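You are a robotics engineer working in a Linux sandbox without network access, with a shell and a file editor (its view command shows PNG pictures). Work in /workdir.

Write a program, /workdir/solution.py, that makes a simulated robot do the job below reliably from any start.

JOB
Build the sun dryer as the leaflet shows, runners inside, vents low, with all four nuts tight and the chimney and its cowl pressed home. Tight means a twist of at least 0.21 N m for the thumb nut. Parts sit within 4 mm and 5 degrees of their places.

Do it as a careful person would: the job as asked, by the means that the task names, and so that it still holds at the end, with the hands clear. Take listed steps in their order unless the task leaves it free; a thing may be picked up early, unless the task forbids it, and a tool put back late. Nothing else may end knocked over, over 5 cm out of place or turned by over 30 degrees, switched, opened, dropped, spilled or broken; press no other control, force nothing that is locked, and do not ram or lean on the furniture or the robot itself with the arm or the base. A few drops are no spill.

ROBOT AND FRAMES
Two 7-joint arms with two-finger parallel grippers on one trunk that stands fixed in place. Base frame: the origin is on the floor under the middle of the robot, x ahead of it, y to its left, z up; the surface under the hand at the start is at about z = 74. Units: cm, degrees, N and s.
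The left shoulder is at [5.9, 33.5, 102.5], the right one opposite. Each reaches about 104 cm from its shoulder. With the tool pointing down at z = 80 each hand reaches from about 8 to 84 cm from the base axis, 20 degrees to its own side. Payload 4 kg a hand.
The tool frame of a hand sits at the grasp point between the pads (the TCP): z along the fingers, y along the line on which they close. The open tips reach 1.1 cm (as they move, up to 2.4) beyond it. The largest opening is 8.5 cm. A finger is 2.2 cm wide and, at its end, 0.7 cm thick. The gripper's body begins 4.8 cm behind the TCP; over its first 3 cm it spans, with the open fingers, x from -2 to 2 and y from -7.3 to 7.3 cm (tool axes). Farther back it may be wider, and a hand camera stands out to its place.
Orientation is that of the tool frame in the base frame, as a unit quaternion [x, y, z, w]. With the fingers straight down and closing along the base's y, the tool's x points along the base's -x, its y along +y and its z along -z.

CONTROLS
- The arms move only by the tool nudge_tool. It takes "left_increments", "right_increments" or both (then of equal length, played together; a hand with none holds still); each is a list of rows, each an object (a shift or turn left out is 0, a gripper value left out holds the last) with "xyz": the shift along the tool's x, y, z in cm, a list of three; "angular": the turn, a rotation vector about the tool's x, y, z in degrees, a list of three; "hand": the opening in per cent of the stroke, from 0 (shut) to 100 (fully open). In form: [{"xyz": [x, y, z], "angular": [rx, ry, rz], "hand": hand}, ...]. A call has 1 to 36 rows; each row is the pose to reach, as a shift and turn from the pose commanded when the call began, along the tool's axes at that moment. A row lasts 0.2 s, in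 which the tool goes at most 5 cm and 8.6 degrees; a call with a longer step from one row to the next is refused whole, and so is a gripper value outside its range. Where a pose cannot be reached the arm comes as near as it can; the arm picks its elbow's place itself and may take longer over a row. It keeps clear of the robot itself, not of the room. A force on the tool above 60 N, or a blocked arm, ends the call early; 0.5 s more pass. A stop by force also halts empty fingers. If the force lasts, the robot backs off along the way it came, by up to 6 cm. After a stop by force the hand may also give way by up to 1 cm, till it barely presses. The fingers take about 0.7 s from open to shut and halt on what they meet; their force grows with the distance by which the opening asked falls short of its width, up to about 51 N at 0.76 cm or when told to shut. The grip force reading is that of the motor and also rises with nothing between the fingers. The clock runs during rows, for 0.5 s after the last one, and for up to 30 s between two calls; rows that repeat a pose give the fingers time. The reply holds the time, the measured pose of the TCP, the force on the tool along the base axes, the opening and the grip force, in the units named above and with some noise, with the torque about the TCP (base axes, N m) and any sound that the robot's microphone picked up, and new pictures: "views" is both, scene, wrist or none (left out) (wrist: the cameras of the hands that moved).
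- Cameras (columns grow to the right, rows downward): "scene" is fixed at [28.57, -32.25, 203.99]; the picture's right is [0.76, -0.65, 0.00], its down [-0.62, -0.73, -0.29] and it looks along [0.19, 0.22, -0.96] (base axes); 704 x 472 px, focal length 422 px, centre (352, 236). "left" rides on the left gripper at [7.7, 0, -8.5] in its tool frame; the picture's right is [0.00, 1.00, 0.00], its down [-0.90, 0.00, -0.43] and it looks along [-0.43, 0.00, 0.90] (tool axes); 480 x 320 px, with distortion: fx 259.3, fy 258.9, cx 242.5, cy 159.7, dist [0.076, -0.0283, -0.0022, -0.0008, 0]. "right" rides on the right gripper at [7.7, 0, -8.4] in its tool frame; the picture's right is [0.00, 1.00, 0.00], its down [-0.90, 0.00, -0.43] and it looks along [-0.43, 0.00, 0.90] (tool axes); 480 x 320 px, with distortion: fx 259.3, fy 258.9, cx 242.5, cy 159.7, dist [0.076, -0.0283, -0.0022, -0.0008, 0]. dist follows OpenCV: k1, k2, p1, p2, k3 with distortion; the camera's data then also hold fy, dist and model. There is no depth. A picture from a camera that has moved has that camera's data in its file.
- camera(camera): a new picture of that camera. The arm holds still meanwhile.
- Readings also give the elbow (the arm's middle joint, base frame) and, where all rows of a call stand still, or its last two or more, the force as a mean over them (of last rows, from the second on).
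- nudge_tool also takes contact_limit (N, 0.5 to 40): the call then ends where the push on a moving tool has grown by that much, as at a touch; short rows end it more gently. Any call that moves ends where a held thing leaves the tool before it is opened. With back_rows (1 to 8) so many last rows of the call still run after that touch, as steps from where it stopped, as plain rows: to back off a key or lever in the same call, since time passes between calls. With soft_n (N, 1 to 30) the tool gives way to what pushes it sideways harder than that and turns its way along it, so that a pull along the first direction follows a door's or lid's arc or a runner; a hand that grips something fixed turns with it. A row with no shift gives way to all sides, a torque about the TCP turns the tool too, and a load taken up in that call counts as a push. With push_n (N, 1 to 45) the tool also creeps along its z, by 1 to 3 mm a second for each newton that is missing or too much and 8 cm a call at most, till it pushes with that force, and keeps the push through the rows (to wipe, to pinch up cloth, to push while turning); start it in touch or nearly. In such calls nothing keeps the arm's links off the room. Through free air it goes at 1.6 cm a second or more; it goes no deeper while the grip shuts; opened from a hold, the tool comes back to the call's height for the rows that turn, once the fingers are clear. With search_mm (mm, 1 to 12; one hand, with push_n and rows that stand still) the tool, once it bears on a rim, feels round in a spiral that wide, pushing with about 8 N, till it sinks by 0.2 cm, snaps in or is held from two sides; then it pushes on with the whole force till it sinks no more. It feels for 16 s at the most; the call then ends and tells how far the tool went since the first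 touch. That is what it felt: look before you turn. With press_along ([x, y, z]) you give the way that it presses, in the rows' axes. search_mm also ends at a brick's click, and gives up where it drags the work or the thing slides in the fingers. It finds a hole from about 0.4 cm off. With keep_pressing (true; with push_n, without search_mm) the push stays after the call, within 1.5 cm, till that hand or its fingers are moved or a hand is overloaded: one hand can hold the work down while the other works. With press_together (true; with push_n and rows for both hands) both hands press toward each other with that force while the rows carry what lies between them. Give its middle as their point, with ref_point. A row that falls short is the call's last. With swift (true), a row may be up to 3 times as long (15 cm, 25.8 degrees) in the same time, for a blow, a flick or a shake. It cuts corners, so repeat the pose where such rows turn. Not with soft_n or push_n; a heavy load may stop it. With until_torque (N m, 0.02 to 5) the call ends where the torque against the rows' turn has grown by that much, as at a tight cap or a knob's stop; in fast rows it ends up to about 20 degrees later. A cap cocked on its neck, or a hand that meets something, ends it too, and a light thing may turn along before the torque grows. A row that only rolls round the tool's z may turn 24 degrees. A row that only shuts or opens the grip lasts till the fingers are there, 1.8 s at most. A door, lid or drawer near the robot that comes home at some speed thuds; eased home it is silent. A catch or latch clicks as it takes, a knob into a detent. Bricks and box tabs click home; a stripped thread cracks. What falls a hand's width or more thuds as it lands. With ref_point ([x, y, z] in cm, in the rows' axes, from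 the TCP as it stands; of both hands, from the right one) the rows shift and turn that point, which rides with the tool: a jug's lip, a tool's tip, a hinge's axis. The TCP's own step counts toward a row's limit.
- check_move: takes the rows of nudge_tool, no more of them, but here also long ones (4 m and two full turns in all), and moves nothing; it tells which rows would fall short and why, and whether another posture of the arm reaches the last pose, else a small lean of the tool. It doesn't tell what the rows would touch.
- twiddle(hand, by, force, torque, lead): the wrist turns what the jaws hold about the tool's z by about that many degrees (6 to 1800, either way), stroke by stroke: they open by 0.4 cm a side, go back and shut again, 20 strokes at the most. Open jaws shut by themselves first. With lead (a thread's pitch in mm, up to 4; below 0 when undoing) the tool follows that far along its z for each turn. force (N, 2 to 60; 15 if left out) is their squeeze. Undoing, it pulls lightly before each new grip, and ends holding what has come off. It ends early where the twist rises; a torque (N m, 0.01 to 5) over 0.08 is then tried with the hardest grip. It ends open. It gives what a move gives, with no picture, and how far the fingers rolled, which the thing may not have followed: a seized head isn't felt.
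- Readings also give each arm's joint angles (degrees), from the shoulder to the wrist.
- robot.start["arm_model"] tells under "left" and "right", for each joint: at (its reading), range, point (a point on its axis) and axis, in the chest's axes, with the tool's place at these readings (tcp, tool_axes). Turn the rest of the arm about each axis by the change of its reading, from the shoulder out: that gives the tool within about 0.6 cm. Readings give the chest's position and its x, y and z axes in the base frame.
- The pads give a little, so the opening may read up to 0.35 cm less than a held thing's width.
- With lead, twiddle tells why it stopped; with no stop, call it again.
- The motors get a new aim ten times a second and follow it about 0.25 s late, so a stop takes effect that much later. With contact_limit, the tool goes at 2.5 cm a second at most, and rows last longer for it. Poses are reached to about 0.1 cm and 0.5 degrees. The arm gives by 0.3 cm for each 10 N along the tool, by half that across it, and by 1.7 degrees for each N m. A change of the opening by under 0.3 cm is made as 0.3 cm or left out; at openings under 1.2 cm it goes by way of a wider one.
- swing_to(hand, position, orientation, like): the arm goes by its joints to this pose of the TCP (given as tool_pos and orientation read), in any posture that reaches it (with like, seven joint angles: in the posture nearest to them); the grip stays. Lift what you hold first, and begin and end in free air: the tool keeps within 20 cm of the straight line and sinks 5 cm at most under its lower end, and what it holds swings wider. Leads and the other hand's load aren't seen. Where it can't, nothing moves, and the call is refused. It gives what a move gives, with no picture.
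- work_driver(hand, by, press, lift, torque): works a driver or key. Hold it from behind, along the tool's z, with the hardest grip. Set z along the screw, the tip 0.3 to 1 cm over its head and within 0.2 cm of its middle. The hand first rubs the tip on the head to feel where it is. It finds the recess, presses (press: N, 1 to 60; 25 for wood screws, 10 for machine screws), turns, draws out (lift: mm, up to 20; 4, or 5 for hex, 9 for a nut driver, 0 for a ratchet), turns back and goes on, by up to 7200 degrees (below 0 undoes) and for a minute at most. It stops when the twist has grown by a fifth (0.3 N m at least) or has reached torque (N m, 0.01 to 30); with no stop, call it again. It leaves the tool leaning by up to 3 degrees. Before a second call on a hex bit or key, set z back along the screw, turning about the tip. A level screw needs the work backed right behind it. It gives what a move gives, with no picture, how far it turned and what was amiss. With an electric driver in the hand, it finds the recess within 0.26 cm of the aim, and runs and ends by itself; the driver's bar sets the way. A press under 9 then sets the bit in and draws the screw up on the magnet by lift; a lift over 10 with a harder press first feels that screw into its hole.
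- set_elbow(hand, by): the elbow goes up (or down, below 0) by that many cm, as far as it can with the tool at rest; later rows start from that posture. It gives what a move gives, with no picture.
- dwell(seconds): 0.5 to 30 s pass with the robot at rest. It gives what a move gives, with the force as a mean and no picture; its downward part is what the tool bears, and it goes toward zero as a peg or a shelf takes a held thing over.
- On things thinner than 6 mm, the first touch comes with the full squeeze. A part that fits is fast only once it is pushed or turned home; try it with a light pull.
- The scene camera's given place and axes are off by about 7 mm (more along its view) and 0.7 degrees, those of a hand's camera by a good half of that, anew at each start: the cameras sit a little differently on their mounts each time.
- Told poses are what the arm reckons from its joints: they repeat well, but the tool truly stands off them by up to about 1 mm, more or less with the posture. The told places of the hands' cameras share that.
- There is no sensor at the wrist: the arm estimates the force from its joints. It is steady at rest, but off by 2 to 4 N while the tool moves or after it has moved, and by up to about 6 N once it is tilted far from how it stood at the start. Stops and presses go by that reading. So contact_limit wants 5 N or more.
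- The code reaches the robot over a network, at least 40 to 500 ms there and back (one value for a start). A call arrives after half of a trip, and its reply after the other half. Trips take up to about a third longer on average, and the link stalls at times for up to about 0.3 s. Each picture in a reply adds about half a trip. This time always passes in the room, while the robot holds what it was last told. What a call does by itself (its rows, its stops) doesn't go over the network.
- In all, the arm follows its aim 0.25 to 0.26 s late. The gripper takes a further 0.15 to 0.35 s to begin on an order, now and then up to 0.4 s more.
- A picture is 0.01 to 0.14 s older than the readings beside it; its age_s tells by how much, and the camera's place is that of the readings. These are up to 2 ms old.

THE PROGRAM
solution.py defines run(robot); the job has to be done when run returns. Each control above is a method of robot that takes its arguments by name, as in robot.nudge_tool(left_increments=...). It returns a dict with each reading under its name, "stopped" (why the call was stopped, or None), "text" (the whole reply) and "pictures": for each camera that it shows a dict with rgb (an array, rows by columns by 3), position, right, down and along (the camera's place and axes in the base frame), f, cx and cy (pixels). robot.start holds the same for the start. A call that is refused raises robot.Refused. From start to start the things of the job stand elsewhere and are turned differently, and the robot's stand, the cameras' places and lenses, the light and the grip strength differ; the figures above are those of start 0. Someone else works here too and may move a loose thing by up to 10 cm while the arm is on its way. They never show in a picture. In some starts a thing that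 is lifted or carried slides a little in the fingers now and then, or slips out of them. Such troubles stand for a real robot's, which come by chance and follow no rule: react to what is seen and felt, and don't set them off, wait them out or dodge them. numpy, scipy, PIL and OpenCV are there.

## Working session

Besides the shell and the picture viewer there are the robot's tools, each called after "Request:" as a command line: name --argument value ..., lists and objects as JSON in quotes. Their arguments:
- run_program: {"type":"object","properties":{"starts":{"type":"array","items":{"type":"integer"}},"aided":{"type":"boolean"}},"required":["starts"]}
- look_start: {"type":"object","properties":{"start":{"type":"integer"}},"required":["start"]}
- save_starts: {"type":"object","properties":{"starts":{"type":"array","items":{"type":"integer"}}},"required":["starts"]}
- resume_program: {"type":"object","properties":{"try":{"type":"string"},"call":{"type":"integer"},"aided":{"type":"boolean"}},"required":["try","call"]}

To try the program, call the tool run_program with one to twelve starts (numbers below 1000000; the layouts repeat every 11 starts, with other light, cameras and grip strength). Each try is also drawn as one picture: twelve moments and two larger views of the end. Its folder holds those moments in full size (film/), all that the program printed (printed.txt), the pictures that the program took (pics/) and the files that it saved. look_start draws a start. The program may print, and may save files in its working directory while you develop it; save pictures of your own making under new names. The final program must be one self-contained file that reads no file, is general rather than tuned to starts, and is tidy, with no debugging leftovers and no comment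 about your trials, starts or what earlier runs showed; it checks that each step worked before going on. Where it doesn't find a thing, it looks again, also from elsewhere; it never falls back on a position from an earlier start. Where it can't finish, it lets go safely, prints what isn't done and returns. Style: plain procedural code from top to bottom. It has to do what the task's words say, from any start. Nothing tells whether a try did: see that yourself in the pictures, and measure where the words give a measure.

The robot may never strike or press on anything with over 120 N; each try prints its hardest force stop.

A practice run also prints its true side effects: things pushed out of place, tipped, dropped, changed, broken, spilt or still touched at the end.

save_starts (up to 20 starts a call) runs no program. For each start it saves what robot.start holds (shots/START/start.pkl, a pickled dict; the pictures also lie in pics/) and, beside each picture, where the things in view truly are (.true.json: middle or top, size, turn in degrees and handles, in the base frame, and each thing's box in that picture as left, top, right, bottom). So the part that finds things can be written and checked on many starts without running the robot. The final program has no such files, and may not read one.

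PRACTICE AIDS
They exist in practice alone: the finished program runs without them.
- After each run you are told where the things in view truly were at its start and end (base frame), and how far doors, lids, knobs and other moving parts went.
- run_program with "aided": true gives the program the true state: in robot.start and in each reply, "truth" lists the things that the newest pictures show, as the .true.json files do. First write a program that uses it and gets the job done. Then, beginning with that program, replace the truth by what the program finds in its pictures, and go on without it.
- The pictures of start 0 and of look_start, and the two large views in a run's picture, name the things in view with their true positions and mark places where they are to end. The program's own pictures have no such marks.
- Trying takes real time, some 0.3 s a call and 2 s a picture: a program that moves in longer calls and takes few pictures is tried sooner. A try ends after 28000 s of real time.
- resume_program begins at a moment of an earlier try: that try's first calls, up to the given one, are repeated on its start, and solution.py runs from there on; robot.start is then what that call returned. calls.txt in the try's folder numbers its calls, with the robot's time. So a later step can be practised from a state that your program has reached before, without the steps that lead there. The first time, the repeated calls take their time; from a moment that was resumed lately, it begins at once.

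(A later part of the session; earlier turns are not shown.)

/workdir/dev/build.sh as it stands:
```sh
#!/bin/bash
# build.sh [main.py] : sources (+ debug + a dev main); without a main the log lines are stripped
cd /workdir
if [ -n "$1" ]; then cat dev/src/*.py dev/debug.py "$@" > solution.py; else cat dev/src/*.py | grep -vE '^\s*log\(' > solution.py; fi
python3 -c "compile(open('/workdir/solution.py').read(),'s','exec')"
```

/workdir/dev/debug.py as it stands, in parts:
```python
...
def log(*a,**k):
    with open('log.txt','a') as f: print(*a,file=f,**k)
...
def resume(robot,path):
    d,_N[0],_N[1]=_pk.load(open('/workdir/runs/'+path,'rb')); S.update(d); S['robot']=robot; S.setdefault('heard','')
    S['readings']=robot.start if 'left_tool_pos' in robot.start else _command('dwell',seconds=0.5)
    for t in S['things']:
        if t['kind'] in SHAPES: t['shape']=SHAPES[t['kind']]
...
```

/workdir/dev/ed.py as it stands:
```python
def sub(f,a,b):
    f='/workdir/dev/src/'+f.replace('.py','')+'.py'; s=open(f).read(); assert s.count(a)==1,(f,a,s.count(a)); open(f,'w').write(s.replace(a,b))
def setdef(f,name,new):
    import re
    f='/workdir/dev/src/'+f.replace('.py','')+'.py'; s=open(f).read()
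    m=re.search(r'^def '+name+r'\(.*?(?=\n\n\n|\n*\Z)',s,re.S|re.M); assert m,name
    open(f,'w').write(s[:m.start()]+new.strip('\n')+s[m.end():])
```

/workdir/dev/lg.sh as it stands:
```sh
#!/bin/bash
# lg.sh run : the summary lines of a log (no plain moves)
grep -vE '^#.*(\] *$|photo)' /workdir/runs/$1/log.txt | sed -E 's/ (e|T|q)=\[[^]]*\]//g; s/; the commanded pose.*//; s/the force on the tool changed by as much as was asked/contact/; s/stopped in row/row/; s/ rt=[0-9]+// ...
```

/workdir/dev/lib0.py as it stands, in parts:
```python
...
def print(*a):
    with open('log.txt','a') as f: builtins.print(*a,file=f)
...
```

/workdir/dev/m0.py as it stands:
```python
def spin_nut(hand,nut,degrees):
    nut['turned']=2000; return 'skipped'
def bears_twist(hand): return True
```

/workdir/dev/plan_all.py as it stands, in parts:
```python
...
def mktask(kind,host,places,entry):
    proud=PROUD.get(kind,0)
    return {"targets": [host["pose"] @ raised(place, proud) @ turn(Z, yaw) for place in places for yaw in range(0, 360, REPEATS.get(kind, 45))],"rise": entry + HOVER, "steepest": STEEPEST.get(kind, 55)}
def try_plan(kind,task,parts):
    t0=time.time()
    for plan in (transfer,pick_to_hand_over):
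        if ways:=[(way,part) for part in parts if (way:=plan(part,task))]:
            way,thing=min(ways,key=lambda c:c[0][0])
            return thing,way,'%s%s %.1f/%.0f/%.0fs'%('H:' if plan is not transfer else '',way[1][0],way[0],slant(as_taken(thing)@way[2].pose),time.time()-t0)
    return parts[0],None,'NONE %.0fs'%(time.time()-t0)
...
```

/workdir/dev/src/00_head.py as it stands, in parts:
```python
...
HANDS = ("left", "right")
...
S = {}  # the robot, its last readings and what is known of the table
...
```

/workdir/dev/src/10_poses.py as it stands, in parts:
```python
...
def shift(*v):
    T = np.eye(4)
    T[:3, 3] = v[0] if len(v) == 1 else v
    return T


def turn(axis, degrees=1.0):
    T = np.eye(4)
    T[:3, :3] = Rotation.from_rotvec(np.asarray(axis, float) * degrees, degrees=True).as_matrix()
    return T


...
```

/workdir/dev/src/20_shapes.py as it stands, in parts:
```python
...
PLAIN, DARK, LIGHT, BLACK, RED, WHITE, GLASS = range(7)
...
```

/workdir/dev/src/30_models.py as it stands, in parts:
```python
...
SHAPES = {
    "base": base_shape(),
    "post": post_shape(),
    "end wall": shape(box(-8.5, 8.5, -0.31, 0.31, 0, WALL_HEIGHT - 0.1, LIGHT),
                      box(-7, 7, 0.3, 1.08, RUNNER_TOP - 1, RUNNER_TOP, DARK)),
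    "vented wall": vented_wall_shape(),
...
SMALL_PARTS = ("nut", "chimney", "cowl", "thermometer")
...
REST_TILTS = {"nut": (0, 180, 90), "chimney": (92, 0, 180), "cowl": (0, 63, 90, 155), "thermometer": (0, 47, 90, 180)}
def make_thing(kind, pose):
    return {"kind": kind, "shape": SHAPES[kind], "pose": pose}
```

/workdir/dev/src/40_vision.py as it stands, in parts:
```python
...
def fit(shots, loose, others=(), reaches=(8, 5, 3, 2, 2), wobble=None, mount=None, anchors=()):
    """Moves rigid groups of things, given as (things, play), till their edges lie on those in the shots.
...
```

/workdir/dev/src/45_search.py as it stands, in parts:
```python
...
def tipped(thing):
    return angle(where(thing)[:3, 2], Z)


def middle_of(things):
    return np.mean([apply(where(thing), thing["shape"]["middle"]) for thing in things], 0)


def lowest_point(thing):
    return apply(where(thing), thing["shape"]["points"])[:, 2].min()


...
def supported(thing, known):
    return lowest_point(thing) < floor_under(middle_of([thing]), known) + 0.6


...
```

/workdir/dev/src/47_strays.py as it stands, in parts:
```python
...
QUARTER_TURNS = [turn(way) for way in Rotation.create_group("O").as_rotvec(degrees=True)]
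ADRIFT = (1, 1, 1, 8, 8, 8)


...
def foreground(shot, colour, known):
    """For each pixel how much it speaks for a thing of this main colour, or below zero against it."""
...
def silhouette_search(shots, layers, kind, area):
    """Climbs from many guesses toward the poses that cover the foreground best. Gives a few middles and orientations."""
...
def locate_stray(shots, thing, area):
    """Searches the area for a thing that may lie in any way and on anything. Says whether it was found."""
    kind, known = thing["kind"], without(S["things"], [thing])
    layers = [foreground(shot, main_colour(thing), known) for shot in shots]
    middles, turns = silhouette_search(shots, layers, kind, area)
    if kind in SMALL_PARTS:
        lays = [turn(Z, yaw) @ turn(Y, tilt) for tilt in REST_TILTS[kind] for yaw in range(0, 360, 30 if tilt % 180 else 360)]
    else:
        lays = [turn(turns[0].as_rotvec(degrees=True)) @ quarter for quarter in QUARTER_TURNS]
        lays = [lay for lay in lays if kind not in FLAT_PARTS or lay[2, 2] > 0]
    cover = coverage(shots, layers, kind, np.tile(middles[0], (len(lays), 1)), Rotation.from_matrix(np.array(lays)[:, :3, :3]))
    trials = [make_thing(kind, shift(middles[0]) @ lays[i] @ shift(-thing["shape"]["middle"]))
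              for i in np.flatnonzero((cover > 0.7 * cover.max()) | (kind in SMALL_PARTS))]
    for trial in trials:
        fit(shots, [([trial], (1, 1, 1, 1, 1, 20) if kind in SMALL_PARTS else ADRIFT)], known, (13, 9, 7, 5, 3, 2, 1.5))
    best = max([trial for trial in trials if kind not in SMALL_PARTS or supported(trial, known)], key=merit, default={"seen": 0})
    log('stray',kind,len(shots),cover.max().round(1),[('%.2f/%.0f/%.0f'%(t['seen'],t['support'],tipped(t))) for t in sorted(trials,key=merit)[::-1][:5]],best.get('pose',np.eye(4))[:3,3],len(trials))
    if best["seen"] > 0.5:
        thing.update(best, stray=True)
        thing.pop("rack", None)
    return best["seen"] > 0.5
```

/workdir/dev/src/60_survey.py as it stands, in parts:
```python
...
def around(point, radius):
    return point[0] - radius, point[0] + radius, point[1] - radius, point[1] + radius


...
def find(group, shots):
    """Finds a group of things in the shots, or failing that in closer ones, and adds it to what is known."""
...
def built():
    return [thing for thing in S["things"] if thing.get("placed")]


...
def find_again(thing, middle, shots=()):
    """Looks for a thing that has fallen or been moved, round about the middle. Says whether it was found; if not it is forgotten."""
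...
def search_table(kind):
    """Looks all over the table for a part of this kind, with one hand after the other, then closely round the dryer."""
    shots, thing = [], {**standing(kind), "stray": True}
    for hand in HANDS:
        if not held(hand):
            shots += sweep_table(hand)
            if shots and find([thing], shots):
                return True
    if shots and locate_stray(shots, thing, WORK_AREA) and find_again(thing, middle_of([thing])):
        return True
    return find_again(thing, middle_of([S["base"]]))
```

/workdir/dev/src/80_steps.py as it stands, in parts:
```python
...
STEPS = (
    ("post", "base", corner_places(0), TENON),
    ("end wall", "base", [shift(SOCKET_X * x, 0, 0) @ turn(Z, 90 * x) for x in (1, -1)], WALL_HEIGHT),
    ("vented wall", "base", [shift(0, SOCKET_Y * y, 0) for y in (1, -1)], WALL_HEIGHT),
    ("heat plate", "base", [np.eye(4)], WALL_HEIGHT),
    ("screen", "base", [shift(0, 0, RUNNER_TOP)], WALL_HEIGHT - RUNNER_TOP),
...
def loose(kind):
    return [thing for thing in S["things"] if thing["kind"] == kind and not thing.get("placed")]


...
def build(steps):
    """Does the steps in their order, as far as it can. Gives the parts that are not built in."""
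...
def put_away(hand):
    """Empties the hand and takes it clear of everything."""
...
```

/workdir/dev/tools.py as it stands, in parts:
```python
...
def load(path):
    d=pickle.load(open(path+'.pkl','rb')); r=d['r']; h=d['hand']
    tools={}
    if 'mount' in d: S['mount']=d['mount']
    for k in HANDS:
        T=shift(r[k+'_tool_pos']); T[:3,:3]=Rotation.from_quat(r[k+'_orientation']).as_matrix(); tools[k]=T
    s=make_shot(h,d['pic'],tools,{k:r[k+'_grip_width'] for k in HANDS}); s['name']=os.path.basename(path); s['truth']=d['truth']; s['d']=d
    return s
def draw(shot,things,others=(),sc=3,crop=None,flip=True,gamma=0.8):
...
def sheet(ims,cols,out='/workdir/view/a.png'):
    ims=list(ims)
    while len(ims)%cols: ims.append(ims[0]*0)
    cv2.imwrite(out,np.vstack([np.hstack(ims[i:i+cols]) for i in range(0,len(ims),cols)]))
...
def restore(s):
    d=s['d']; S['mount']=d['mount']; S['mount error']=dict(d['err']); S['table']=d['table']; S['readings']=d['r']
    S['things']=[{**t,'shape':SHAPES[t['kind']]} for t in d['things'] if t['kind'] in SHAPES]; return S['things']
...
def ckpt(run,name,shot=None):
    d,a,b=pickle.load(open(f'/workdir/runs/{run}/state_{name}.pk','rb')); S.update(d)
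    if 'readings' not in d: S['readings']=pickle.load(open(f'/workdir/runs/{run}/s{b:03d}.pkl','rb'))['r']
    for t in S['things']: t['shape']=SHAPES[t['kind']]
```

View /workdir/runs/025_start49/film.png

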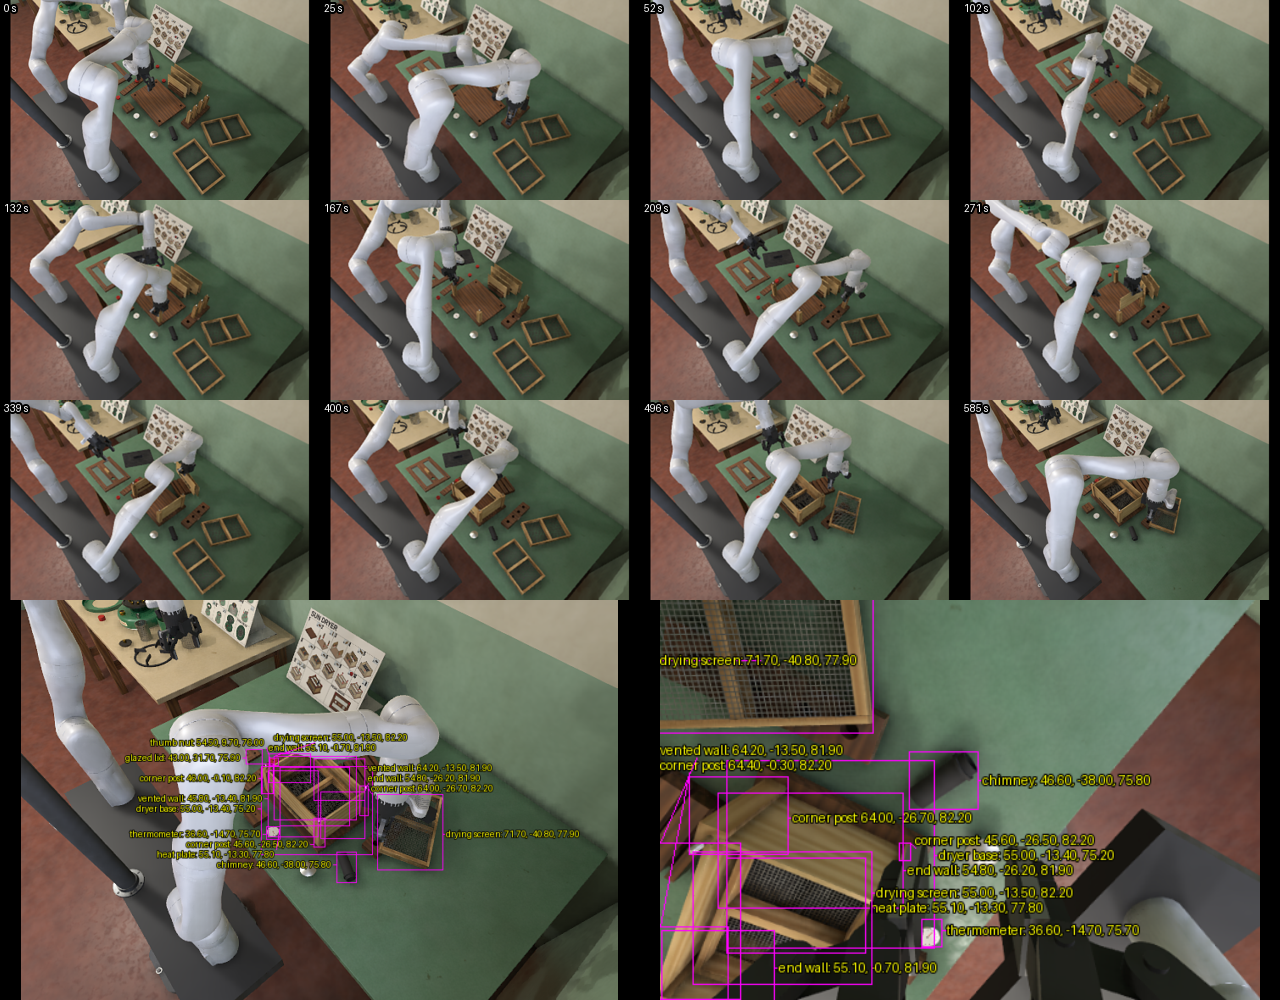

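```bash
cd /workdir; sed -n '/DEVDROP/,$p' runs/025_start48/log.txt | grep photo | head -8; cat dev/show.py; sed -n 1,200p dev/src/40_vision.py
```

```text
#400 photo left s106
#402 photo left s107
#404 photo left s108
#407 photo left s109
#409 photo left s110
#412 photo left s111
#414 photo left s112
#416 photo left s113
exec(open('/workdir/dev/tools.py').read())
# show.py cols scale run:n[:kind,kind] ...
ims=[]
for a in sys.argv[3:]:
    run,n,*k=a.split(':'); s=load(f'/workdir/runs/{run}/s{int(n):03d}'); th=restore(s); k=k[0].split(',') if k else []
    ims.append(draw(s,[t for t in th if t['kind'] in k or ('h' in k and t.get('hand'))],th,sc=float(sys.argv[2])))
sheet(ims,int(sys.argv[1]))
# ---------------------------------------------------------------- measuring in pictures
# A shot is a picture with the tool's pose. A thing is a dict with its shape, its pose and, while it is carried,
# the hand that holds it; the pose is then in the frame of that tool.

CONTRAST = np.array([[0.3, 0.3, 0.2], [1.0, -1.0, 0.0], [0.35, 0.35, -0.7]], np.float32)


def among(thing, things):
    return any(thing is other for other in things)


def without(things, left_out):
    return [thing for thing in things if not among(thing, left_out)]


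def told_pose(picture):
    return frame(picture["position"], np.array(picture["along"]), np.array(picture["right"]))


def make_shot(hand, picture, tools, widths):
    rgb = picture["rgb"].astype(np.float32)
    lens = (picture["f"], picture.get("fy", picture["f"]), picture["cx"], picture["cy"], *picture.get("dist", np.zeros(5)))
    return {"hand": hand, "rgb": rgb, "contrast": cv2.GaussianBlur(rgb @ CONTRAST.T, (0, 0), 0.6), "lens": lens,
            "told": tools[hand] @ S["mount"][hand], "tools": tools, "widths": widths, "wobble": np.eye(4)}


def eye_pose(shot):
    return shot["told"] @ S["mount error"][shot["hand"]] @ shot["wobble"]


def to_pixels(shot, points):
    """Pixels of points in the camera's frame; those out of sight land outside the picture."""
    fx, fy, cx, cy, k1, k2, p1, p2, k3 = shot["lens"]
    depth = np.maximum(points[..., 2], 1e-3)
    x, y = points[..., 0] / depth, points[..., 1] / depth
    r2 = x * x + y * y
    radial = np.where(r2 < 2, 1 + r2 * (k1 + r2 * (k2 + r2 * k3)), 1e3)
    return np.stack([fx * (x * radial + 2 * p1 * x * y + p2 * (r2 + 2 * x * x)) + cx - 0.5,
                     fy * (y * radial + 2 * p2 * x * y + p1 * (r2 + 2 * y * y)) + cy - 0.5], -1)


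def project(shot, points):
    return to_pixels(shot, apply(inv(eye_pose(shot)), points))


def inside(shot, pixels, margin):
    rows, columns = shot["rgb"].shape[:2]
    return (pixels > margin).all(-1) & (pixels < np.array([columns, rows]) - 1 - margin).all(-1)


def sample(image, pixels):
    grid = pixels.astype(np.float32).reshape(len(pixels), -1, 2)
    values = cv2.remap(image, grid, None, cv2.INTER_LINEAR, borderMode=cv2.BORDER_REPLICATE)
    return values.reshape(pixels.shape[:-1] + image.shape[2:])


def pose_in(shot, thing):
    return shot["tools"][thing["hand"]] @ thing["pose"] if thing.get("hand") else thing["pose"]


def hidden(shot, points, things, grow=0.1):
    """Which points are hidden by these things or by the hands."""
    eye = eye_pose(shot)[:3, 3]
    screens = [(pose_in(shot, thing), thing["shape"], grow) for thing in things]
    screens += [(tool, hand_shape(shot["widths"][hand], hand != shot["hand"]), 0.1) for hand, tool in shot["tools"].items()]
    result = np.zeros(len(points), bool)
    for pose, body, margin in screens:
        back = inv(pose)
        own_points, own_eye = apply(back, points), apply(back, eye)
        behind = ~result & blocked(own_points, own_eye, body["bounds"], margin)
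        if behind.any():
            result[behind] = blocked(own_points[behind], own_eye, body["solids"], margin)
    return result


def visible_edges(shot, thing, others):
    """The thing's edge samples that the shot shows: points and tangents in its frame, and which are outlines."""
    pose = pose_in(shot, thing)
    eye = apply(inv(pose), eye_pose(shot)[:3, 3])
    rows = thing["shape"]["edges"]
    points, tangents, radius = rows[:, :3].copy(), rows[:, 3:6], rows[:, 12]
    limb = radius != 0
    if limb.any():
        to_eye = (eye - points[limb]) * [1, 1, 0]
        cos = np.minimum(np.abs(radius[limb]) / np.maximum(np.linalg.norm(to_eye, axis=1), 1e-6), 1)[:, None]
        points[limb] += (np.abs(radius[limb, None]) * cos * unit(to_eye)
                         + radius[limb, None] * np.sqrt(1 - cos ** 2) * np.cross(Z, unit(to_eye)))
    sight = unit(eye - points)
    facing = np.stack([(rows[:, 6:9] * sight).sum(1), (rows[:, 9:12] * sight).sum(1)], 1)
    outline = limb | ((facing.max(1) > 0.05) & (facing.min(1) <= 0.03))
    keep = (outline | (facing.min(1) > 0.25)) & (np.abs((tangents * sight).sum(1)) < 0.98)
    keep &= inside(shot, project(shot, apply(pose, points)), 5)
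    if keep.any():
        keep[keep] = ~blocked(points[keep], eye, thing["shape"]["solids"], -0.02)
        keep[keep] = ~hidden(shot, apply(pose, points[keep] + 0.3 * sight[keep]), without(others, [thing]))
    return points[keep], tangents[keep], outline[keep]


def match_edges(shot, pixels, normals, reach):
    """For each pixel the offset along its normal to the likeliest edge, and that edge's contrast."""
    steps = np.arange(-reach - 1, reach + 1.01, 0.5)
    along = np.stack([-normals[:, 1], normals[:, 0]], 1)
    grid = (pixels[:, None, None] + steps[None, :, None, None] * normals[:, None, None]
            + np.array([-1, 0, 1])[None, None, :, None] * along[:, None, None])
    profile = sample(shot["contrast"], grid).mean(2)
    slope = np.linalg.norm(profile[:, 2:] - profile[:, :-2], axis=2)
    peak = (slope[:, 1:-1] >= slope[:, :-2]) & (slope[:, 1:-1] >= slope[:, 2:])
    score = peak * np.sqrt(slope[:, 1:-1]) * np.exp(-0.5 * (steps[2:-2] / (0.8 * reach)) ** 2)
    best, row = score.argmax(1) + 1, np.arange(len(pixels))
    before, top, after = slope[row, best - 1], slope[row, best], slope[row, best + 1]
    fine = np.clip(0.5 * (before - after) / np.minimum(before - 2 * top + after, -1e-6), -1, 1)
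    return steps[best + 1] + 0.5 * fine, top * (score.max(1) > 0)


def edge_terms(shot, thing, samples, reach):
    """Offsets of the matched edges, their contrast, the points in the camera's frame and how the offsets change as these move."""
    points, tangents, _ = samples
    view = inv(eye_pose(shot)) @ pose_in(shot, thing)
    seen = apply(view, points)
    pixels = to_pixels(shot, seen)
    along = unit(to_pixels(shot, seen + 0.01 * tangents @ view[:3, :3].T) - pixels)
    normals = np.stack([along[:, 1], -along[:, 0]], 1)
    slope = np.stack([((to_pixels(shot, seen + 0.001 * axis) - pixels) * normals).sum(1) for axis in (X, Y, Z)], 1) / 0.001
    return *match_edges(shot, pixels, normals, reach), seen, slope


def leverage(points, slope, pivot):
    """How the offsets change as the points are shifted along and turned about the pivot's axes."""
    slope = slope @ pivot[:3, :3]
    return np.c_[slope, np.cross(apply(inv(pivot), points), slope)]


def fit(shots, loose, others=(), reaches=(8, 5, 3, 2, 2), wobble=None, mount=None, anchors=()):
    """Moves rigid groups of things, given as (things, play), till their edges lie on those in the shots.

    A play is how far a pose may be off, along and about the axes of the table or of the tool that holds it. With
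    wobble each shot's camera but the first may be off by such a play too, and with mount the cameras on their mounts.
    Anchors are measured but stay put. Each thing notes the share of its outline that was seen.
    """
    blocks = [(group, play, np.eye(4) if group[0].get("hand") else shift(group[0]["pose"][:3, 3])) for group, play in loose]
    blocks += [([shot], wobble, None) for shot in shots[1:] if wobble] + [([hand], mount, None) for hand in HANDS if mount]
    stiffness = np.array([1 / np.maximum(np.r_[play[:3], np.radians(play[3:])], 1e-5) ** 2 for _, play, _ in blocks]).ravel()
    things = list({id(thing): thing for group in [anchors] + [group for group, _ in loose] for thing in group}.values())
    others = without(others, things) + things
    drift = np.zeros(len(stiffness))
    for round_, reach in enumerate(reaches):
        if round_ % 2 == 0:
            pairs = [(shot, thing, visible_edges(shot, thing, others)) for shot in shots for thing in things
                     if not among(thing, shot.get("disregard", ()))]
        rows, offsets, weights = [], [], []
        found = {id(thing): np.zeros(3) for thing in things}
        for shot, thing, samples in pairs:
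            if not len(outline := samples[2]):
                continue
            offset, contrast, seen, slope = edge_terms(shot, thing, samples, reach)
            row = np.zeros((len(offset), len(blocks), 6))
            for i, (group, _, pivot) in enumerate(blocks):
                if among(thing, group):
                    row[:, i] = leverage(seen, slope, inv(eye_pose(shot)) @ pose_in(shot, {**thing, "pose": pivot}))
                elif group == [shot["hand"]] or (among(shot, group) and thing.get("hand") != shot["hand"]):
                    row[:, i] = -leverage(seen, slope, np.eye(4))
            rows.append(row.reshape(len(offset), -1))
            offsets.append(offset)
            weights.append(np.clip((contrast - 1.5) / 8, 0, 1) * np.where(outline, 1, 0.5 if reach <= 3 else 0.1))
            contrast = contrast * (np.abs(offset) < 1)
            found[id(thing)] += (outline & (contrast > 3)).sum(), outline.sum(), np.clip(contrast / 4 - 1, -0.6, 1).sum()
        for thing, (matched, shown, support) in zip(things, found.values()):
            thing.update(seen=matched / (shown + 4), shown=shown, support=support)
        if not rows or not blocks:
            break
        rows, offsets, weights = np.vstack(rows), np.concatenate(offsets), np.concatenate(weights)
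        step = np.zeros(len(stiffness))
        for scale in np.geomspace(0.6 * reach, 0.2 * reach, 6):
            weight = weights / (1 + ((offsets - rows @ step) / scale) ** 2) ** 2 * 4 / reach ** 2
            step = np.linalg.solve((rows.T * weight) @ rows + np.diag(stiffness), (rows.T * weight) @ offsets - stiffness * drift)
        drift += step
        for (group, _, pivot), change in zip(blocks, map(twist, step.reshape(-1, 6))):
            for member in group:
                if pivot is not None:
                    member["pose"] = pivot @ change @ inv(pivot) @ member["pose"]
                elif member in HANDS:
                    S["mount error"][member] = S["mount error"][member] @ change
                else:
                    member["wobble"] = member["wobble"] @ change


def share_seen(things):
    return np.average([thing["seen"] for thing in things], weights=[thing["shown"] + 0.1 for thing in things])
```

```bash
cd /workdir; python3 dev/show.py 3 1 025_start48:106 025_start48:107 025_start48:108 025_start48:109 025_start48:110 025_start48:111; echo done
```

```text
done
```

View /workdir/view/a.png

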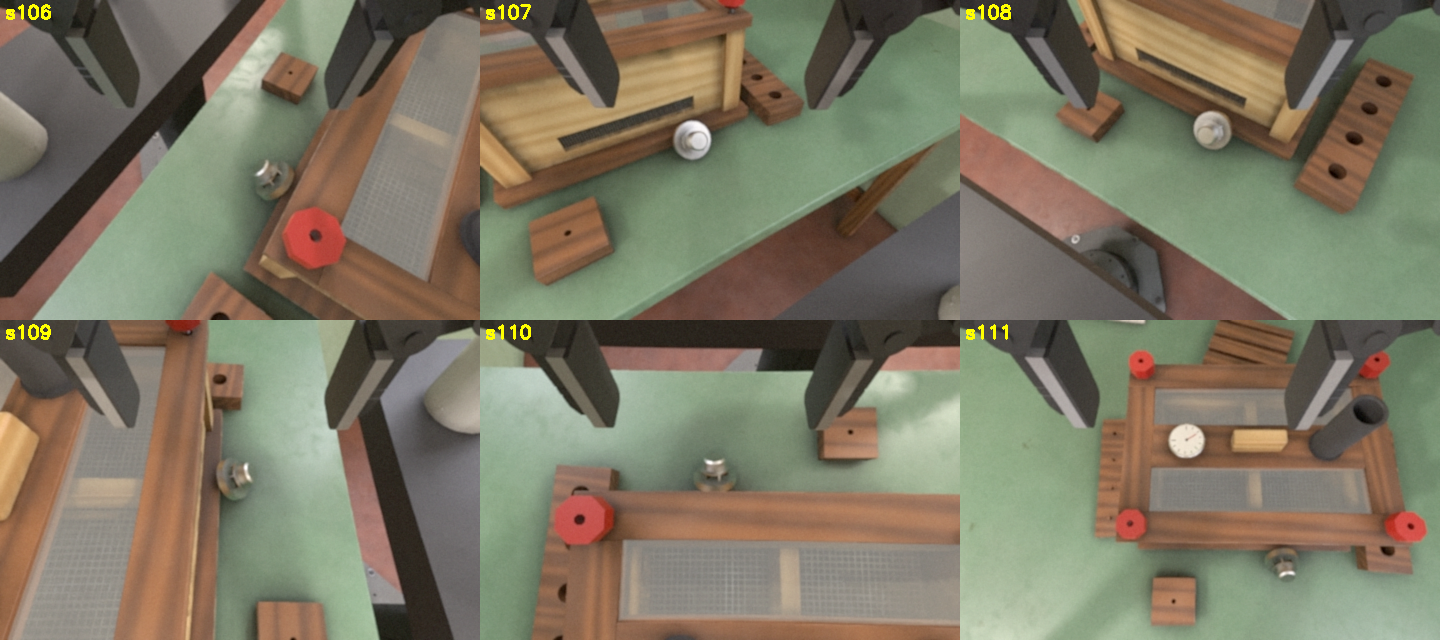

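```bash
cd /workdir; cat dev/tools.py | head -60; cat > dev/t.py <<'E'
from plan_all import *
ckpt('025_start48','10'); top=S['table top']
shots=[load('/workdir/runs/025_start48/s%03d'%n) for n in (106,107,108,109,110)]
th=restore(shots[-1]); S['table top']=top
known=[t for t in th if t['kind']!='cowl']; S['things']=known
for n in (3,5):
    sh=shots[:n]
    layers=[foreground(s,WHITE,known) for s in sh]
    middles,turns=silhouette_search(sh,layers,'cowl',around((31,-21),20)); print(middles[0])
    tr=[]
    t0=time.time()
    for tilt in (0,30,63,90,120,155,180):
        for yaw in range(0,360,30 if tilt%180 else 360):
            t=make_thing('cowl',shift(middles[0])@turn(Z,yaw)@turn(Y,tilt)@shift(-SHAPES['cowl']['middle']))
            fit(sh,[([t],(1,1,1,12,12,20))],known,(13,9,7,5,3,2,1.5)); tr.append(t)
    tr.sort(key=merit,reverse=True); print(time.time()-t0)
    for t in tr[:5]: print('%.2f %.0f tip %.0f'%(t['seen'],t['support'],tipped(t)),middle_of([t]),t['pose'][:3,2],lowest_point(t),supported(t,known))
sheet([draw(s,[tr[0]],known,sc=1) for s in shots],3)
E
cd dev; timeout 550 python3 t.py
```

```text
import glob,pickle,os,sys
import numpy as np
np.set_printoptions(precision=3,suppress=True,linewidth=200)
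SRC=''.join(open(f).read() for f in sorted(glob.glob('/workdir/dev/src/*.py')))
exec(compile(SRC,'SRC','exec'),globals())
S['mount error']={h:np.eye(4) for h in HANDS}
S['mount']={h:frame(np.array([7.686,0,-8.455]),np.array([-0.43,0,0.903]),Y) for h in HANDS}
S['green']={h:np.array([98.,122,95]) for h in HANDS}
K6=np.array([1,1,1,57.3,57.3,57.3])
def load(path):
    d=pickle.load(open(path+'.pkl','rb')); r=d['r']; h=d['hand']
    tools={}
    if 'mount' in d: S['mount']=d['mount']
    for k in HANDS:
        T=shift(r[k+'_tool_pos']); T[:3,:3]=Rotation.from_quat(r[k+'_orientation']).as_matrix(); tools[k]=T
    s=make_shot(h,d['pic'],tools,{k:r[k+'_grip_width'] for k in HANDS}); s['name']=os.path.basename(path); s['truth']=d['truth']; s['d']=d
    return s
def draw(shot,things,others=(),sc=3,crop=None,flip=True,gamma=0.8):
    im=cv2.resize(shot['rgb'][:,:,::-1].astype(np.uint8),None,fx=sc,fy=sc,interpolation=cv2.INTER_CUBIC)
    im=(255*(im/255.)**gamma).astype(np.uint8)
    allp=[]
    for t in things:
        P,T,o=visible_edges(shot,t,list(others)+list(things))
        if not len(P): continue
        px=(project(shot,apply(pose_in(shot,t),P))+0.5)*sc-0.5
        allp.append(px)
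        for p,k in zip(px,o): cv2.circle(im,tuple(np.round(p*16).astype(int)),16,(255,0,255) if k else (255,255,0),-1,cv2.LINE_AA,4)
    if crop is not None and allp:
        c=(np.vstack(allp).min(0)+np.vstack(allp).max(0))/2
        im=cv2.getRectSubPix(im,crop,tuple(map(float,c)))
    if flip: im=np.ascontiguousarray(im[::-1,::-1])
    cv2.putText(im,shot.get('name',''),(5,18),0,0.6,(0,255,255),2)
    return im
def sheet(ims,cols,out='/workdir/view/a.png'):
    ims=list(ims)
    while len(ims)%cols: ims.append(ims[0]*0)
    cv2.imwrite(out,np.vstack([np.hstack(ims[i:i+cols]) for i in range(0,len(ims),cols)]))
def rectify(shot,T,x0,x1,y0,y1,res,grid=1,gamma=0.8):
    xs=np.arange(x0,x1,1/res); ys=np.arange(y1,y0,-1/res)
    P=np.stack(list(np.meshgrid(xs,ys))+[np.zeros((len(ys),len(xs)))],-1)
    px=project(shot,apply(T,P)).astype(np.float32)
    im=cv2.remap(shot['rgb'][:,:,::-1].astype(np.uint8),px,None,cv2.INTER_CUBIC)
    im=(255*(im/255.)**gamma).astype(np.uint8)
    for x in np.arange(np.ceil(x0/grid)*grid,x1,grid):
        cv2.putText(im,'%g'%x,(int((x-x0)*res)-4,12),0,0.4,(0,255,255),1)
        for y in np.arange(np.ceil(y0/grid)*grid,y1,grid): cv2.circle(im,(int(round((x-x0)*res)),int(round((y1-y)*res))),1,(255,255,0),-1)
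    for y in np.arange(np.ceil(y0/grid)*grid,y1,grid): cv2.putText(im,'%g'%y,(1,int((y1-y)*res)+4),0,0.4,(0,255,255),1)
    return im
def shapefit(shots,build,p0,free,reaches=(4,3,2,2,2),others=(),wob=None):
    """build(p)->list of things; fits the named parameters by finite differences"""
    p=dict(p0)
    for reach in reaches:
        J=[];r=[];w=[]
        for si,s in enumerate(shots):
            th=build(p); alt=[build({**p,k:p[k]+1e-4}) for k in free]
            for i,t in enumerate(th):
                if t.get('only in',s) is not s: continue
                P,T,o=visible_edges(s,t,list(others)+th)
                if not len(P): continue
                W=apply(pose_in(s,t),P); px=project(s,W); al=unit(project(s,apply(pose_in(s,t),P+0.01*T))-px); n=np.c_[al[:,1],-al[:,0]]
[ 36.219 -20.524  76.695]
1.8638837337493896
0.74 95 tip 130 [ 36.418 -20.639  76.553] [ 0.759 -0.048 -0.649] 74.08079425502424 True
0.74 94 tip 130 [ 36.404 -20.64   76.566] [ 0.763 -0.033 -0.645] 74.1270392475007 True
0.81 78 tip 49 [ 37.262 -20.656  75.86 ] [-0.756 -0.024  0.654] 73.50138469941139 True
0.66 72 tip 128 [ 36.341 -20.743  76.604] [ 0.783  0.083 -0.617] 74.1065110793517 True
0.65 54 tip 31 [ 37.263 -20.75   75.56 ] [-0.518  0.018  0.855] 73.07472195568522 True
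[ 36.938 -20.581  76.413]
2.556013822555542
0.59 81 tip 130 [ 36.579 -20.694  76.299] [ 0.764  0.011 -0.645] 73.86223545418642 True
0.63 69 tip 33 [ 37.338 -20.674  75.43 ] [-0.542 -0.035  0.84 ] 72.96157374288205 True
0.62 67 tip 33 [ 37.337 -20.685  75.444] [-0.542 -0.032  0.84 ] 72.95788741778397 True
0.62 65 tip 32 [ 37.307 -20.714  75.452] [-0.523 -0.008  0.852] 72.9839361484586 True
0.61 64 tip 33 [ 37.328 -20.605  75.414] [-0.539 -0.086  0.838] 72.94745140558665 True
```

View /workdir/view/a.png

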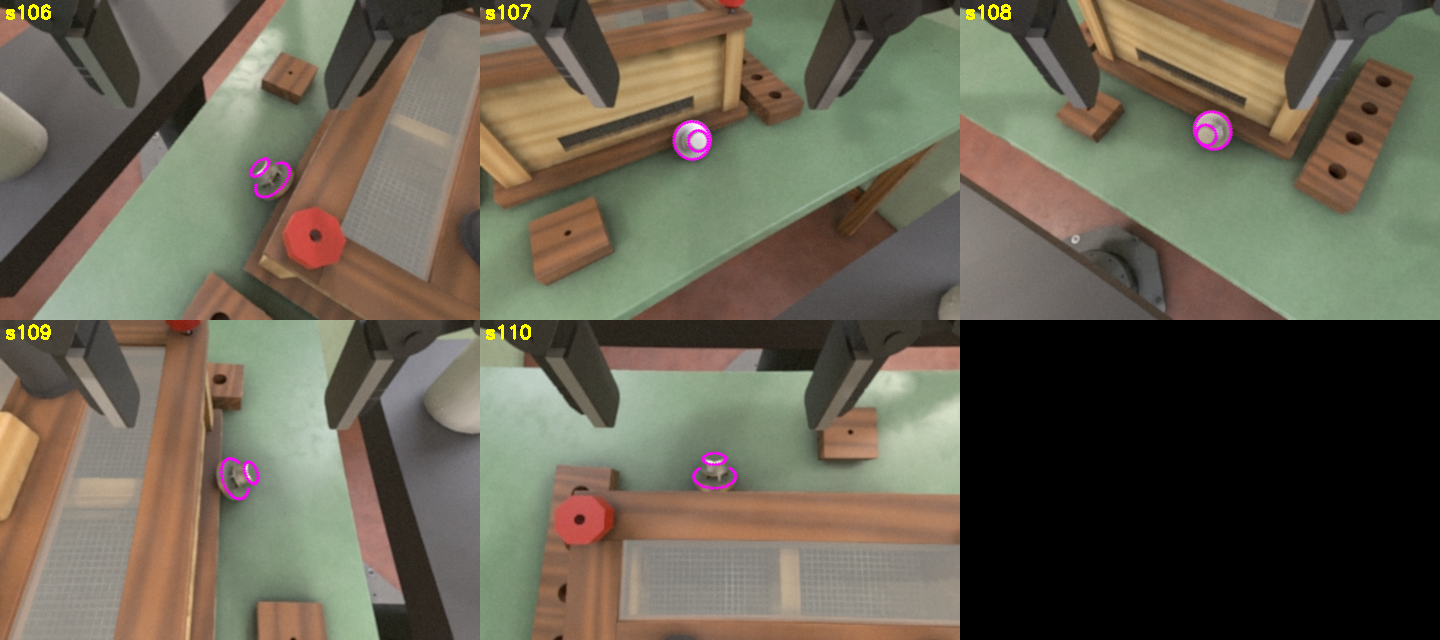

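```bash
cd /workdir; cat > dev/e1.py <<'E'
exec(open('/workdir/dev/ed.py').read())
sub('45_search','    return lowest_point(thing) < floor_under','    return S["table"] - 0.45 < lowest_point(thing) < floor_under')
sub('47_strays','for tilt in REST_TILTS[kind] for yaw','for tilt in REST_TILTS[kind] + LEANS for yaw')
sub('47_strays','ADRIFT = (1, 1, 1, 8, 8, 8)\n','LEANS = (35, 70, 110, 145)  # first guesses for the tilt of a small part that leans on something\n')
sub('47_strays','''        fit(shots, [([trial], (1, 1, 1, 1, 1, 20) if kind in SMALL_PARTS else ADRIFT)], known, (13, 9, 7, 5, 3, 2, 1.5))
''','''        at_rest = round(tipped(trial)) in REST_TILTS.get(kind, ())
        fit(shots, [([trial], (1, 1, 1, 1, 1, 20) if at_rest else (1, 1, 1, 8, 8, 8))], known, (13, 9, 7, 5, 3, 2, 1.5))
        trial["support"] += 8 * at_rest
''')
sub('60_survey','            if shots and find([thing], shots):\n','            if shots and find([thing], shots) and find_again(thing, middle_of([thing])):\n')
E
python3 dev/e1.py; cat > dev/t.py <<'E'
from plan_all import *
import plan_all
plan_all.log=print
ckpt('025_start48','10'); top=S['table top']; things=S['things']
shots=[load('/workdir/runs/025_start48/s%03d'%n) for n in (106,107,108,109,110)]
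th=restore(shots[-1]); S['table top']=top; S['things']=things
t=loose('cowl')[0]
for n in (2,5,4,3):
    print(locate_stray(shots[:n],t,around((31,-21),20)),t['seen'],tipped(t),middle_of([t]))
_,hk,places,entry=STEPS[10]; task=mktask('cowl',next(x for x in built() if x['kind']=='chimney'),places,entry)
print(try_plan('cowl',task,[t])[2])
E
cd dev; timeout 550 python3 t.py; dev/lg.sh 025_start49 2>/dev/null; cd ..;  dev/lg.sh 025_start49 | sed -n 26,36p; dev/lg.sh 025_start45 | sed -n '/left the tool/,/STEP DONE/p'; dev/lg.sh 025_start46 | sed -n '/closed to 0.0/,/placed/p'
```

```text
stray cowl 2 5.7 ['0.61/25/63', '0.55/22/41', '0.53/22/139', '0.57/20/116', '0.47/23/63'] [ 36.398 -21.806  75.376] 85
True 0.5487804878048781 40.858467678088466 [ 35.708 -20.604  76.979]
stray cowl 5 1.9 ['0.64/69/33', '0.62/66/34', '0.57/56/35', '0.52/45/146', '0.51/35/63'] [ 35.843 -21.075  77.711] 85
True 0.519434628975265 146.23271503085388 [ 36.912 -20.58   75.948]
stray cowl 4 3.1 ['0.71/98/127', '0.64/85/131', '0.61/63/121', '0.63/59/33', '0.63/59/34'] [ 34.783 -20.683  77.82 ] 85
True 0.7051282051282052 127.35848573344798 [ 36.468 -20.683  76.533]
stray cowl 3 6.3 ['0.74/95/129', '0.72/92/131', '0.73/64/38', '0.58/58/155', '0.66/54/33'] [ 34.787 -20.609  77.887] 85
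True 0.7403314917127072 129.3981855468612 [ 36.424 -20.66   76.542]
H:l 3.4/31/2s
thermometer [ 36.71 -14.65 74. ] yaw 0.0 tip 0.0 seen 0.91 
CHECKPOINT 0 call 30
MOVE ASIDE nut right 1.1
pre-grasp nut 0.91 42.0 [-0.01 -0.02 0. -0. -0.01 -1.29]
PLAN post transfer right 0.5 slant 0 (2.4, 3.9, 0.75, 0.0)
pre-grasp post 0.84 137.0 [ 0.06 -0.04 0. -0.21 0.19 1.07]
in hand 2 0.94 218.0 [-0.01 0.03 -0.01 0.15 -0.43 0.03] host 0.96 all 0.96 [ 0.01 -0.07 -0.03 -0.01 0.01 0.01]
lowered False [ 0.01 0.02 0.02 -0.05 -0.08 0. ]
placed 0.89 post 132.0 [ 0.01 0.06 0.07 -0.26 0.03 -0.2 ]
PLAN post transfer right 0.4 slant 0 (2.4, 3.9, 0.75, 0.0)
pre-grasp post 0.92 127.0 [ 0.04 -0.09 0. -0.66 0.17 1.75]
#227 t=471.2 install/travel/travel r nudge n=20 p=[64.02, -53.63, 93.97] F=[-0.8, -0.2, 0.6] w=0.0 row 5 (right hand): the held thing left the tool
TROUBLE the right hand did not get there (row 5 (right hand): the held thing left the tool
FOUND AGAIN screen 2 0.93 [ 63.62 -53.22 73.98] tip 0 False
PLAN screen transfer right 0.4 slant 0 (1.4, 2.9, 0.75, 0.0)
pre-grasp screen 0.99 334.0 [-0.05 -0.02 -0. -0.05 -0.05 -0.04]
in hand 2 0.92 413.0 [ 0.07 -0. 0.09 -0.01 -0.32 -0.01] host 0.67 all 0.70 [-0.06 0.02 0.01 0. 0. -0.03]
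peek 0.86 [-0.04 0. -0.04 -0.1 -0.09 0.01]
lowered False [-0.04 0.05 -0.07 0.05 -0.05 0.08]
placed 0.95 screen 237.0 [-0.05 0.05 -0.12 0.33 -0.07 0.08]
STEP DONE screen
#391 t=842.0 build/advance/press_home r nudge n=2 p=[51.46, -16.6, 101.48] F=[1.0, -0.6, 0.8] w=1.91 row 2 (right hand): the held thing left the tool
STEP DONE chimney
#432 t=928.2 build/advance/press_home r nudge n=2 p=[51.62, -16.49, 104.52] F=[1.1, -0.6, -1.0] w=2.12 row 2 (right hand): the held thing left the tool
STEP DONE cowl
TROUBLE the fingers closed to 0.0 cm on the nut
PLAN nut transfer right 0.4 slant 0 (2.7, 4.2, 0.75, 0.4)
pre-grasp nut 0.78 42.0 [-0.02 0.03 -0. -0.01 0. -3.68]
in hand 1 0.84 21.0 [-0.09 -0.02 0.11 0.03 -0.47 -0. ] host 0.82 all 0.80 [ 0.05 0.06 -0. 0. -0.01 0.17]
lowered False [-0.01 -0.06 -0.09 0.06 0.08 -0.08]
placed 0.91 nut 42.0 [-0.02 -0.04 -0.02 0. 0.09 0.11]
```

```bash
cd /workdir; for r in runs/02[1-5]_*; do echo "$(basename $r) picks=$(grep -c '^pre-grasp' $r/log.txt) $(grep -E 'left the tool|left the fingers|DEVDROP|^FOUND|^LOST|closed to' $r/log.txt | grep -v -E 'press_home|^#' | sed -E 's/TROUBLE the (left|right) hand did not.*/SLIP/; s/TROUBLE the //; s/ [0-9]+ [01]\.[0-9]+ .*tip/ tip/; s/\[.*//' | uniq | head -8 | tr '\n' ';' | cut -c1-260)"; done; grep -n "CHECKPOINT 7" runs/024_start38/log.txt
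```

```text
021_start17 picks=5 SLIP;
021_start18 picks=23 
021_start19 picks=6 
021_start20 picks=28 fingers closed to 0.0 cm on the screen;SLIP;
021_start21 picks=21 chimney has left the fingers;
022_start12 picks=7 DEVDROP vented wall ;FOUND AGAIN vented wall tip 89 True;
022_start16 picks=10 DEVDROP post ;fingers closed to 0.0 cm on the heat plate;FOUND AGAIN heat plate tip 179 True;FOUND AGAIN heat plate tip 180 True;
022_start17 picks=23 DEVDROP end wall ;FOUND AGAIN end wall tip 39 True;SLIP;FOUND AGAIN heat plate tip 0 False;screen has left the fingers;FOUND AGAIN screen tip 0 False;thermometer has left the fingers;FOUND AGAIN thermometer tip 48 True;
022_start19 picks=18 SLIP;FOUND AGAIN post tip 90 True;
022_start20 picks=18 fingers closed to 0.0 cm on the nut;FOUND AGAIN nut tip 0 False;
023_start23 picks=21 DEVDROP vented wall ;FOUND AGAIN vented wall tip 90 True;fingers closed to 0.0 cm on the vented wall;FOUND AGAIN vented wall tip 7 False;DEVDROP chimney ;LOST chimney tip 92 True;FOUND AGAIN chimney tip 92 True;LOST chimney tip 91 True;
023_start24 picks=6 DEVDROP end wall ;FOUND AGAIN end wall tip 96 True;FOUND AGAIN end wall tip 95 True;FOUND AGAIN end wall tip 94 True;
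023_start27 picks=12 FOUND AGAIN heat plate tip 0 False;DEVDROP screen ;FOUND AGAIN screen tip 71 True;
023_start28 picks=21 DEVDROP post ;FOUND AGAIN post tip 0 True;
023_start30 picks=21 fingers closed to 0.0 cm on the heat plate;FOUND AGAIN heat plate tip 0 False;
023_start31 picks=22 fingers closed to 0.0 cm on the screen;FOUND AGAIN screen tip 0 False;chimney has left the fingers;FOUND AGAIN chimney tip 92 False;
024_start33 picks=20 
024_start34 picks=21 lid has left the fingers;FOUND AGAIN lid tip 0 False;
024_start35 picks=19 
024_start36 picks=15 fingers closed to 0.0 cm on the lid;FOUND AGAIN lid tip 0 False;
024_start37 picks=20 LOST nut tip 0 False;
024_start38 picks=15 FOUND AGAIN nut tip 0 False;
025_start39 picks=20 DEVDROP nut ;FOUND AGAIN nut tip 180 False;
025_start45 picks=23 SLIP;FOUND AGAIN screen tip 0 False;fingers closed to 0.0 cm on the lid;FOUND AGAIN lid tip 0 False;DEVDROP chimney ;
025_start46 picks=22 DEVDROP end wall ;fingers closed to 0.0 cm on the nut;FOUND AGAIN nut tip 0 False;
025_start47 picks=24 DEVDROP screen ;FOUND AGAIN screen tip 0 False;DEVDROP nut ;FOUND AGAIN nut tip 0 False;DEVDROP thermometer ;FOUND AGAIN thermometer tip 180 True;
025_start48 picks=26 DEVDROP cowl ;LOST cowl tip 63 True;FOUND AGAIN cowl tip 155 True;
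025_start49 picks=20 DEVDROP screen ;FOUND AGAIN screen tip 12 True;
373:CHECKPOINT 7 call 260
```

```bash
cd /workdir; cat > dev/m1.py <<'E'
def run(robot):
    resume(robot,'024_start38/state_7.pk')
    keep=min(loose('nut'),key=lambda t:abs(t['pose'][0,3]-70.4))
    for t in loose('nut'):
        if t is not keep: t['kind']='other'
    k=STEPS[7]
    log(build([(k[0],k[1],k[2][:1],k[3])]))
    for hand in HANDS: put_away(hand)
E
dev/build.sh dev/m0.py dev/m1.py
```

```text
(no output)
```

Request:
resume_program --try "024_start38" --call 260 --aided true

```text
start 38: the program ran to its end; ended at 660 s after 33 calls; force stops 0; side effects: none; picture: runs/026_start38/film.png
truly, at the start (base frame, cm): dryer base middle [55.0, -13.4, 75.2], turned -91.0 degrees; corner post middle [58.8, -38.3, 82.4], turned -86.0 degrees; corner post middle [64.0, -37.9, 82.4], turned -86.0 degrees; corner post middle [69.2, -37.5, 82.4], turned -86.0 degrees; corner post middle [74.4, -37.1, 82.4], turned -86.0 degrees; end wall middle [70.5, -15.0, 80.3], turned 94.0 degrees; vented wall middle [77.9, -14.5, 80.3], turned -86.0 degrees; end wall middle [73.9, -14.8, 80.3], turned 94.0 degrees; vented wall middle [81.3, -14.3, 80.3], turned -86.0 degrees; heat plate middle [70.9, 30.9, 75.4], turned 155.0 degrees; drying screen middle [44.5, -60.2, 75.4], turned 83.0 degrees; drying screen middle [72.8, -56.5, 75.4], turned 154.0 degrees; glazed lid middle [43.0, 31.7, 75.9], turned -90.0 degrees; thermometer middle [36.6, -14.7, 75.7], turned 96.0 degrees; thumb nut middle [54.5, 9.7, 76.0], turned -165.0 degrees; thumb nut middle [76.2, 12.3, 74.8], turned 175.0 degrees
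truly, at the end (base frame, cm): dryer base middle [55.0, -13.4, 75.2], turned -91.0 degrees; corner post middle [46.0, -0.1, 82.2], turned -90.0 degrees; corner post middle [64.4, -0.4, 82.2], turned 179.0 degrees; corner post middle [45.6, -26.5, 82.2], turned -1.0 degrees; corner post middle [64.0, -26.8, 82.2], turned 89.0 degrees; end wall middle [54.9, -26.2, 81.9], turned -1.0 degrees; end wall middle [55.2, -0.7, 81.9], turned 179.0 degrees; vented wall middle [64.2, -13.6, 81.9], turned -91.0 degrees; heat plate middle [55.1, -13.6, 77.8], turned 89.0 degrees; drying screen middle [55.0, -13.4, 82.2], turned 89.0 degrees; drying screen middle [55.0, -13.4, 85.0], turned -91.0 degrees; glazed lid middle [55.0, -13.5, 89.3], turned -91.0 degrees; thermometer middle [36.6, -14.7, 75.7], turned 96.0 degrees; thumb nut middle [54.5, 9.7, 76.0], turned -165.0 degrees; thumb nut middle [76.2, 12.3, 74.8], turned 175.0 degrees; thumb nut middle [46.0, -0.2, 90.0], turned -23.0 degrees
there is no way to take the nut to its place
```

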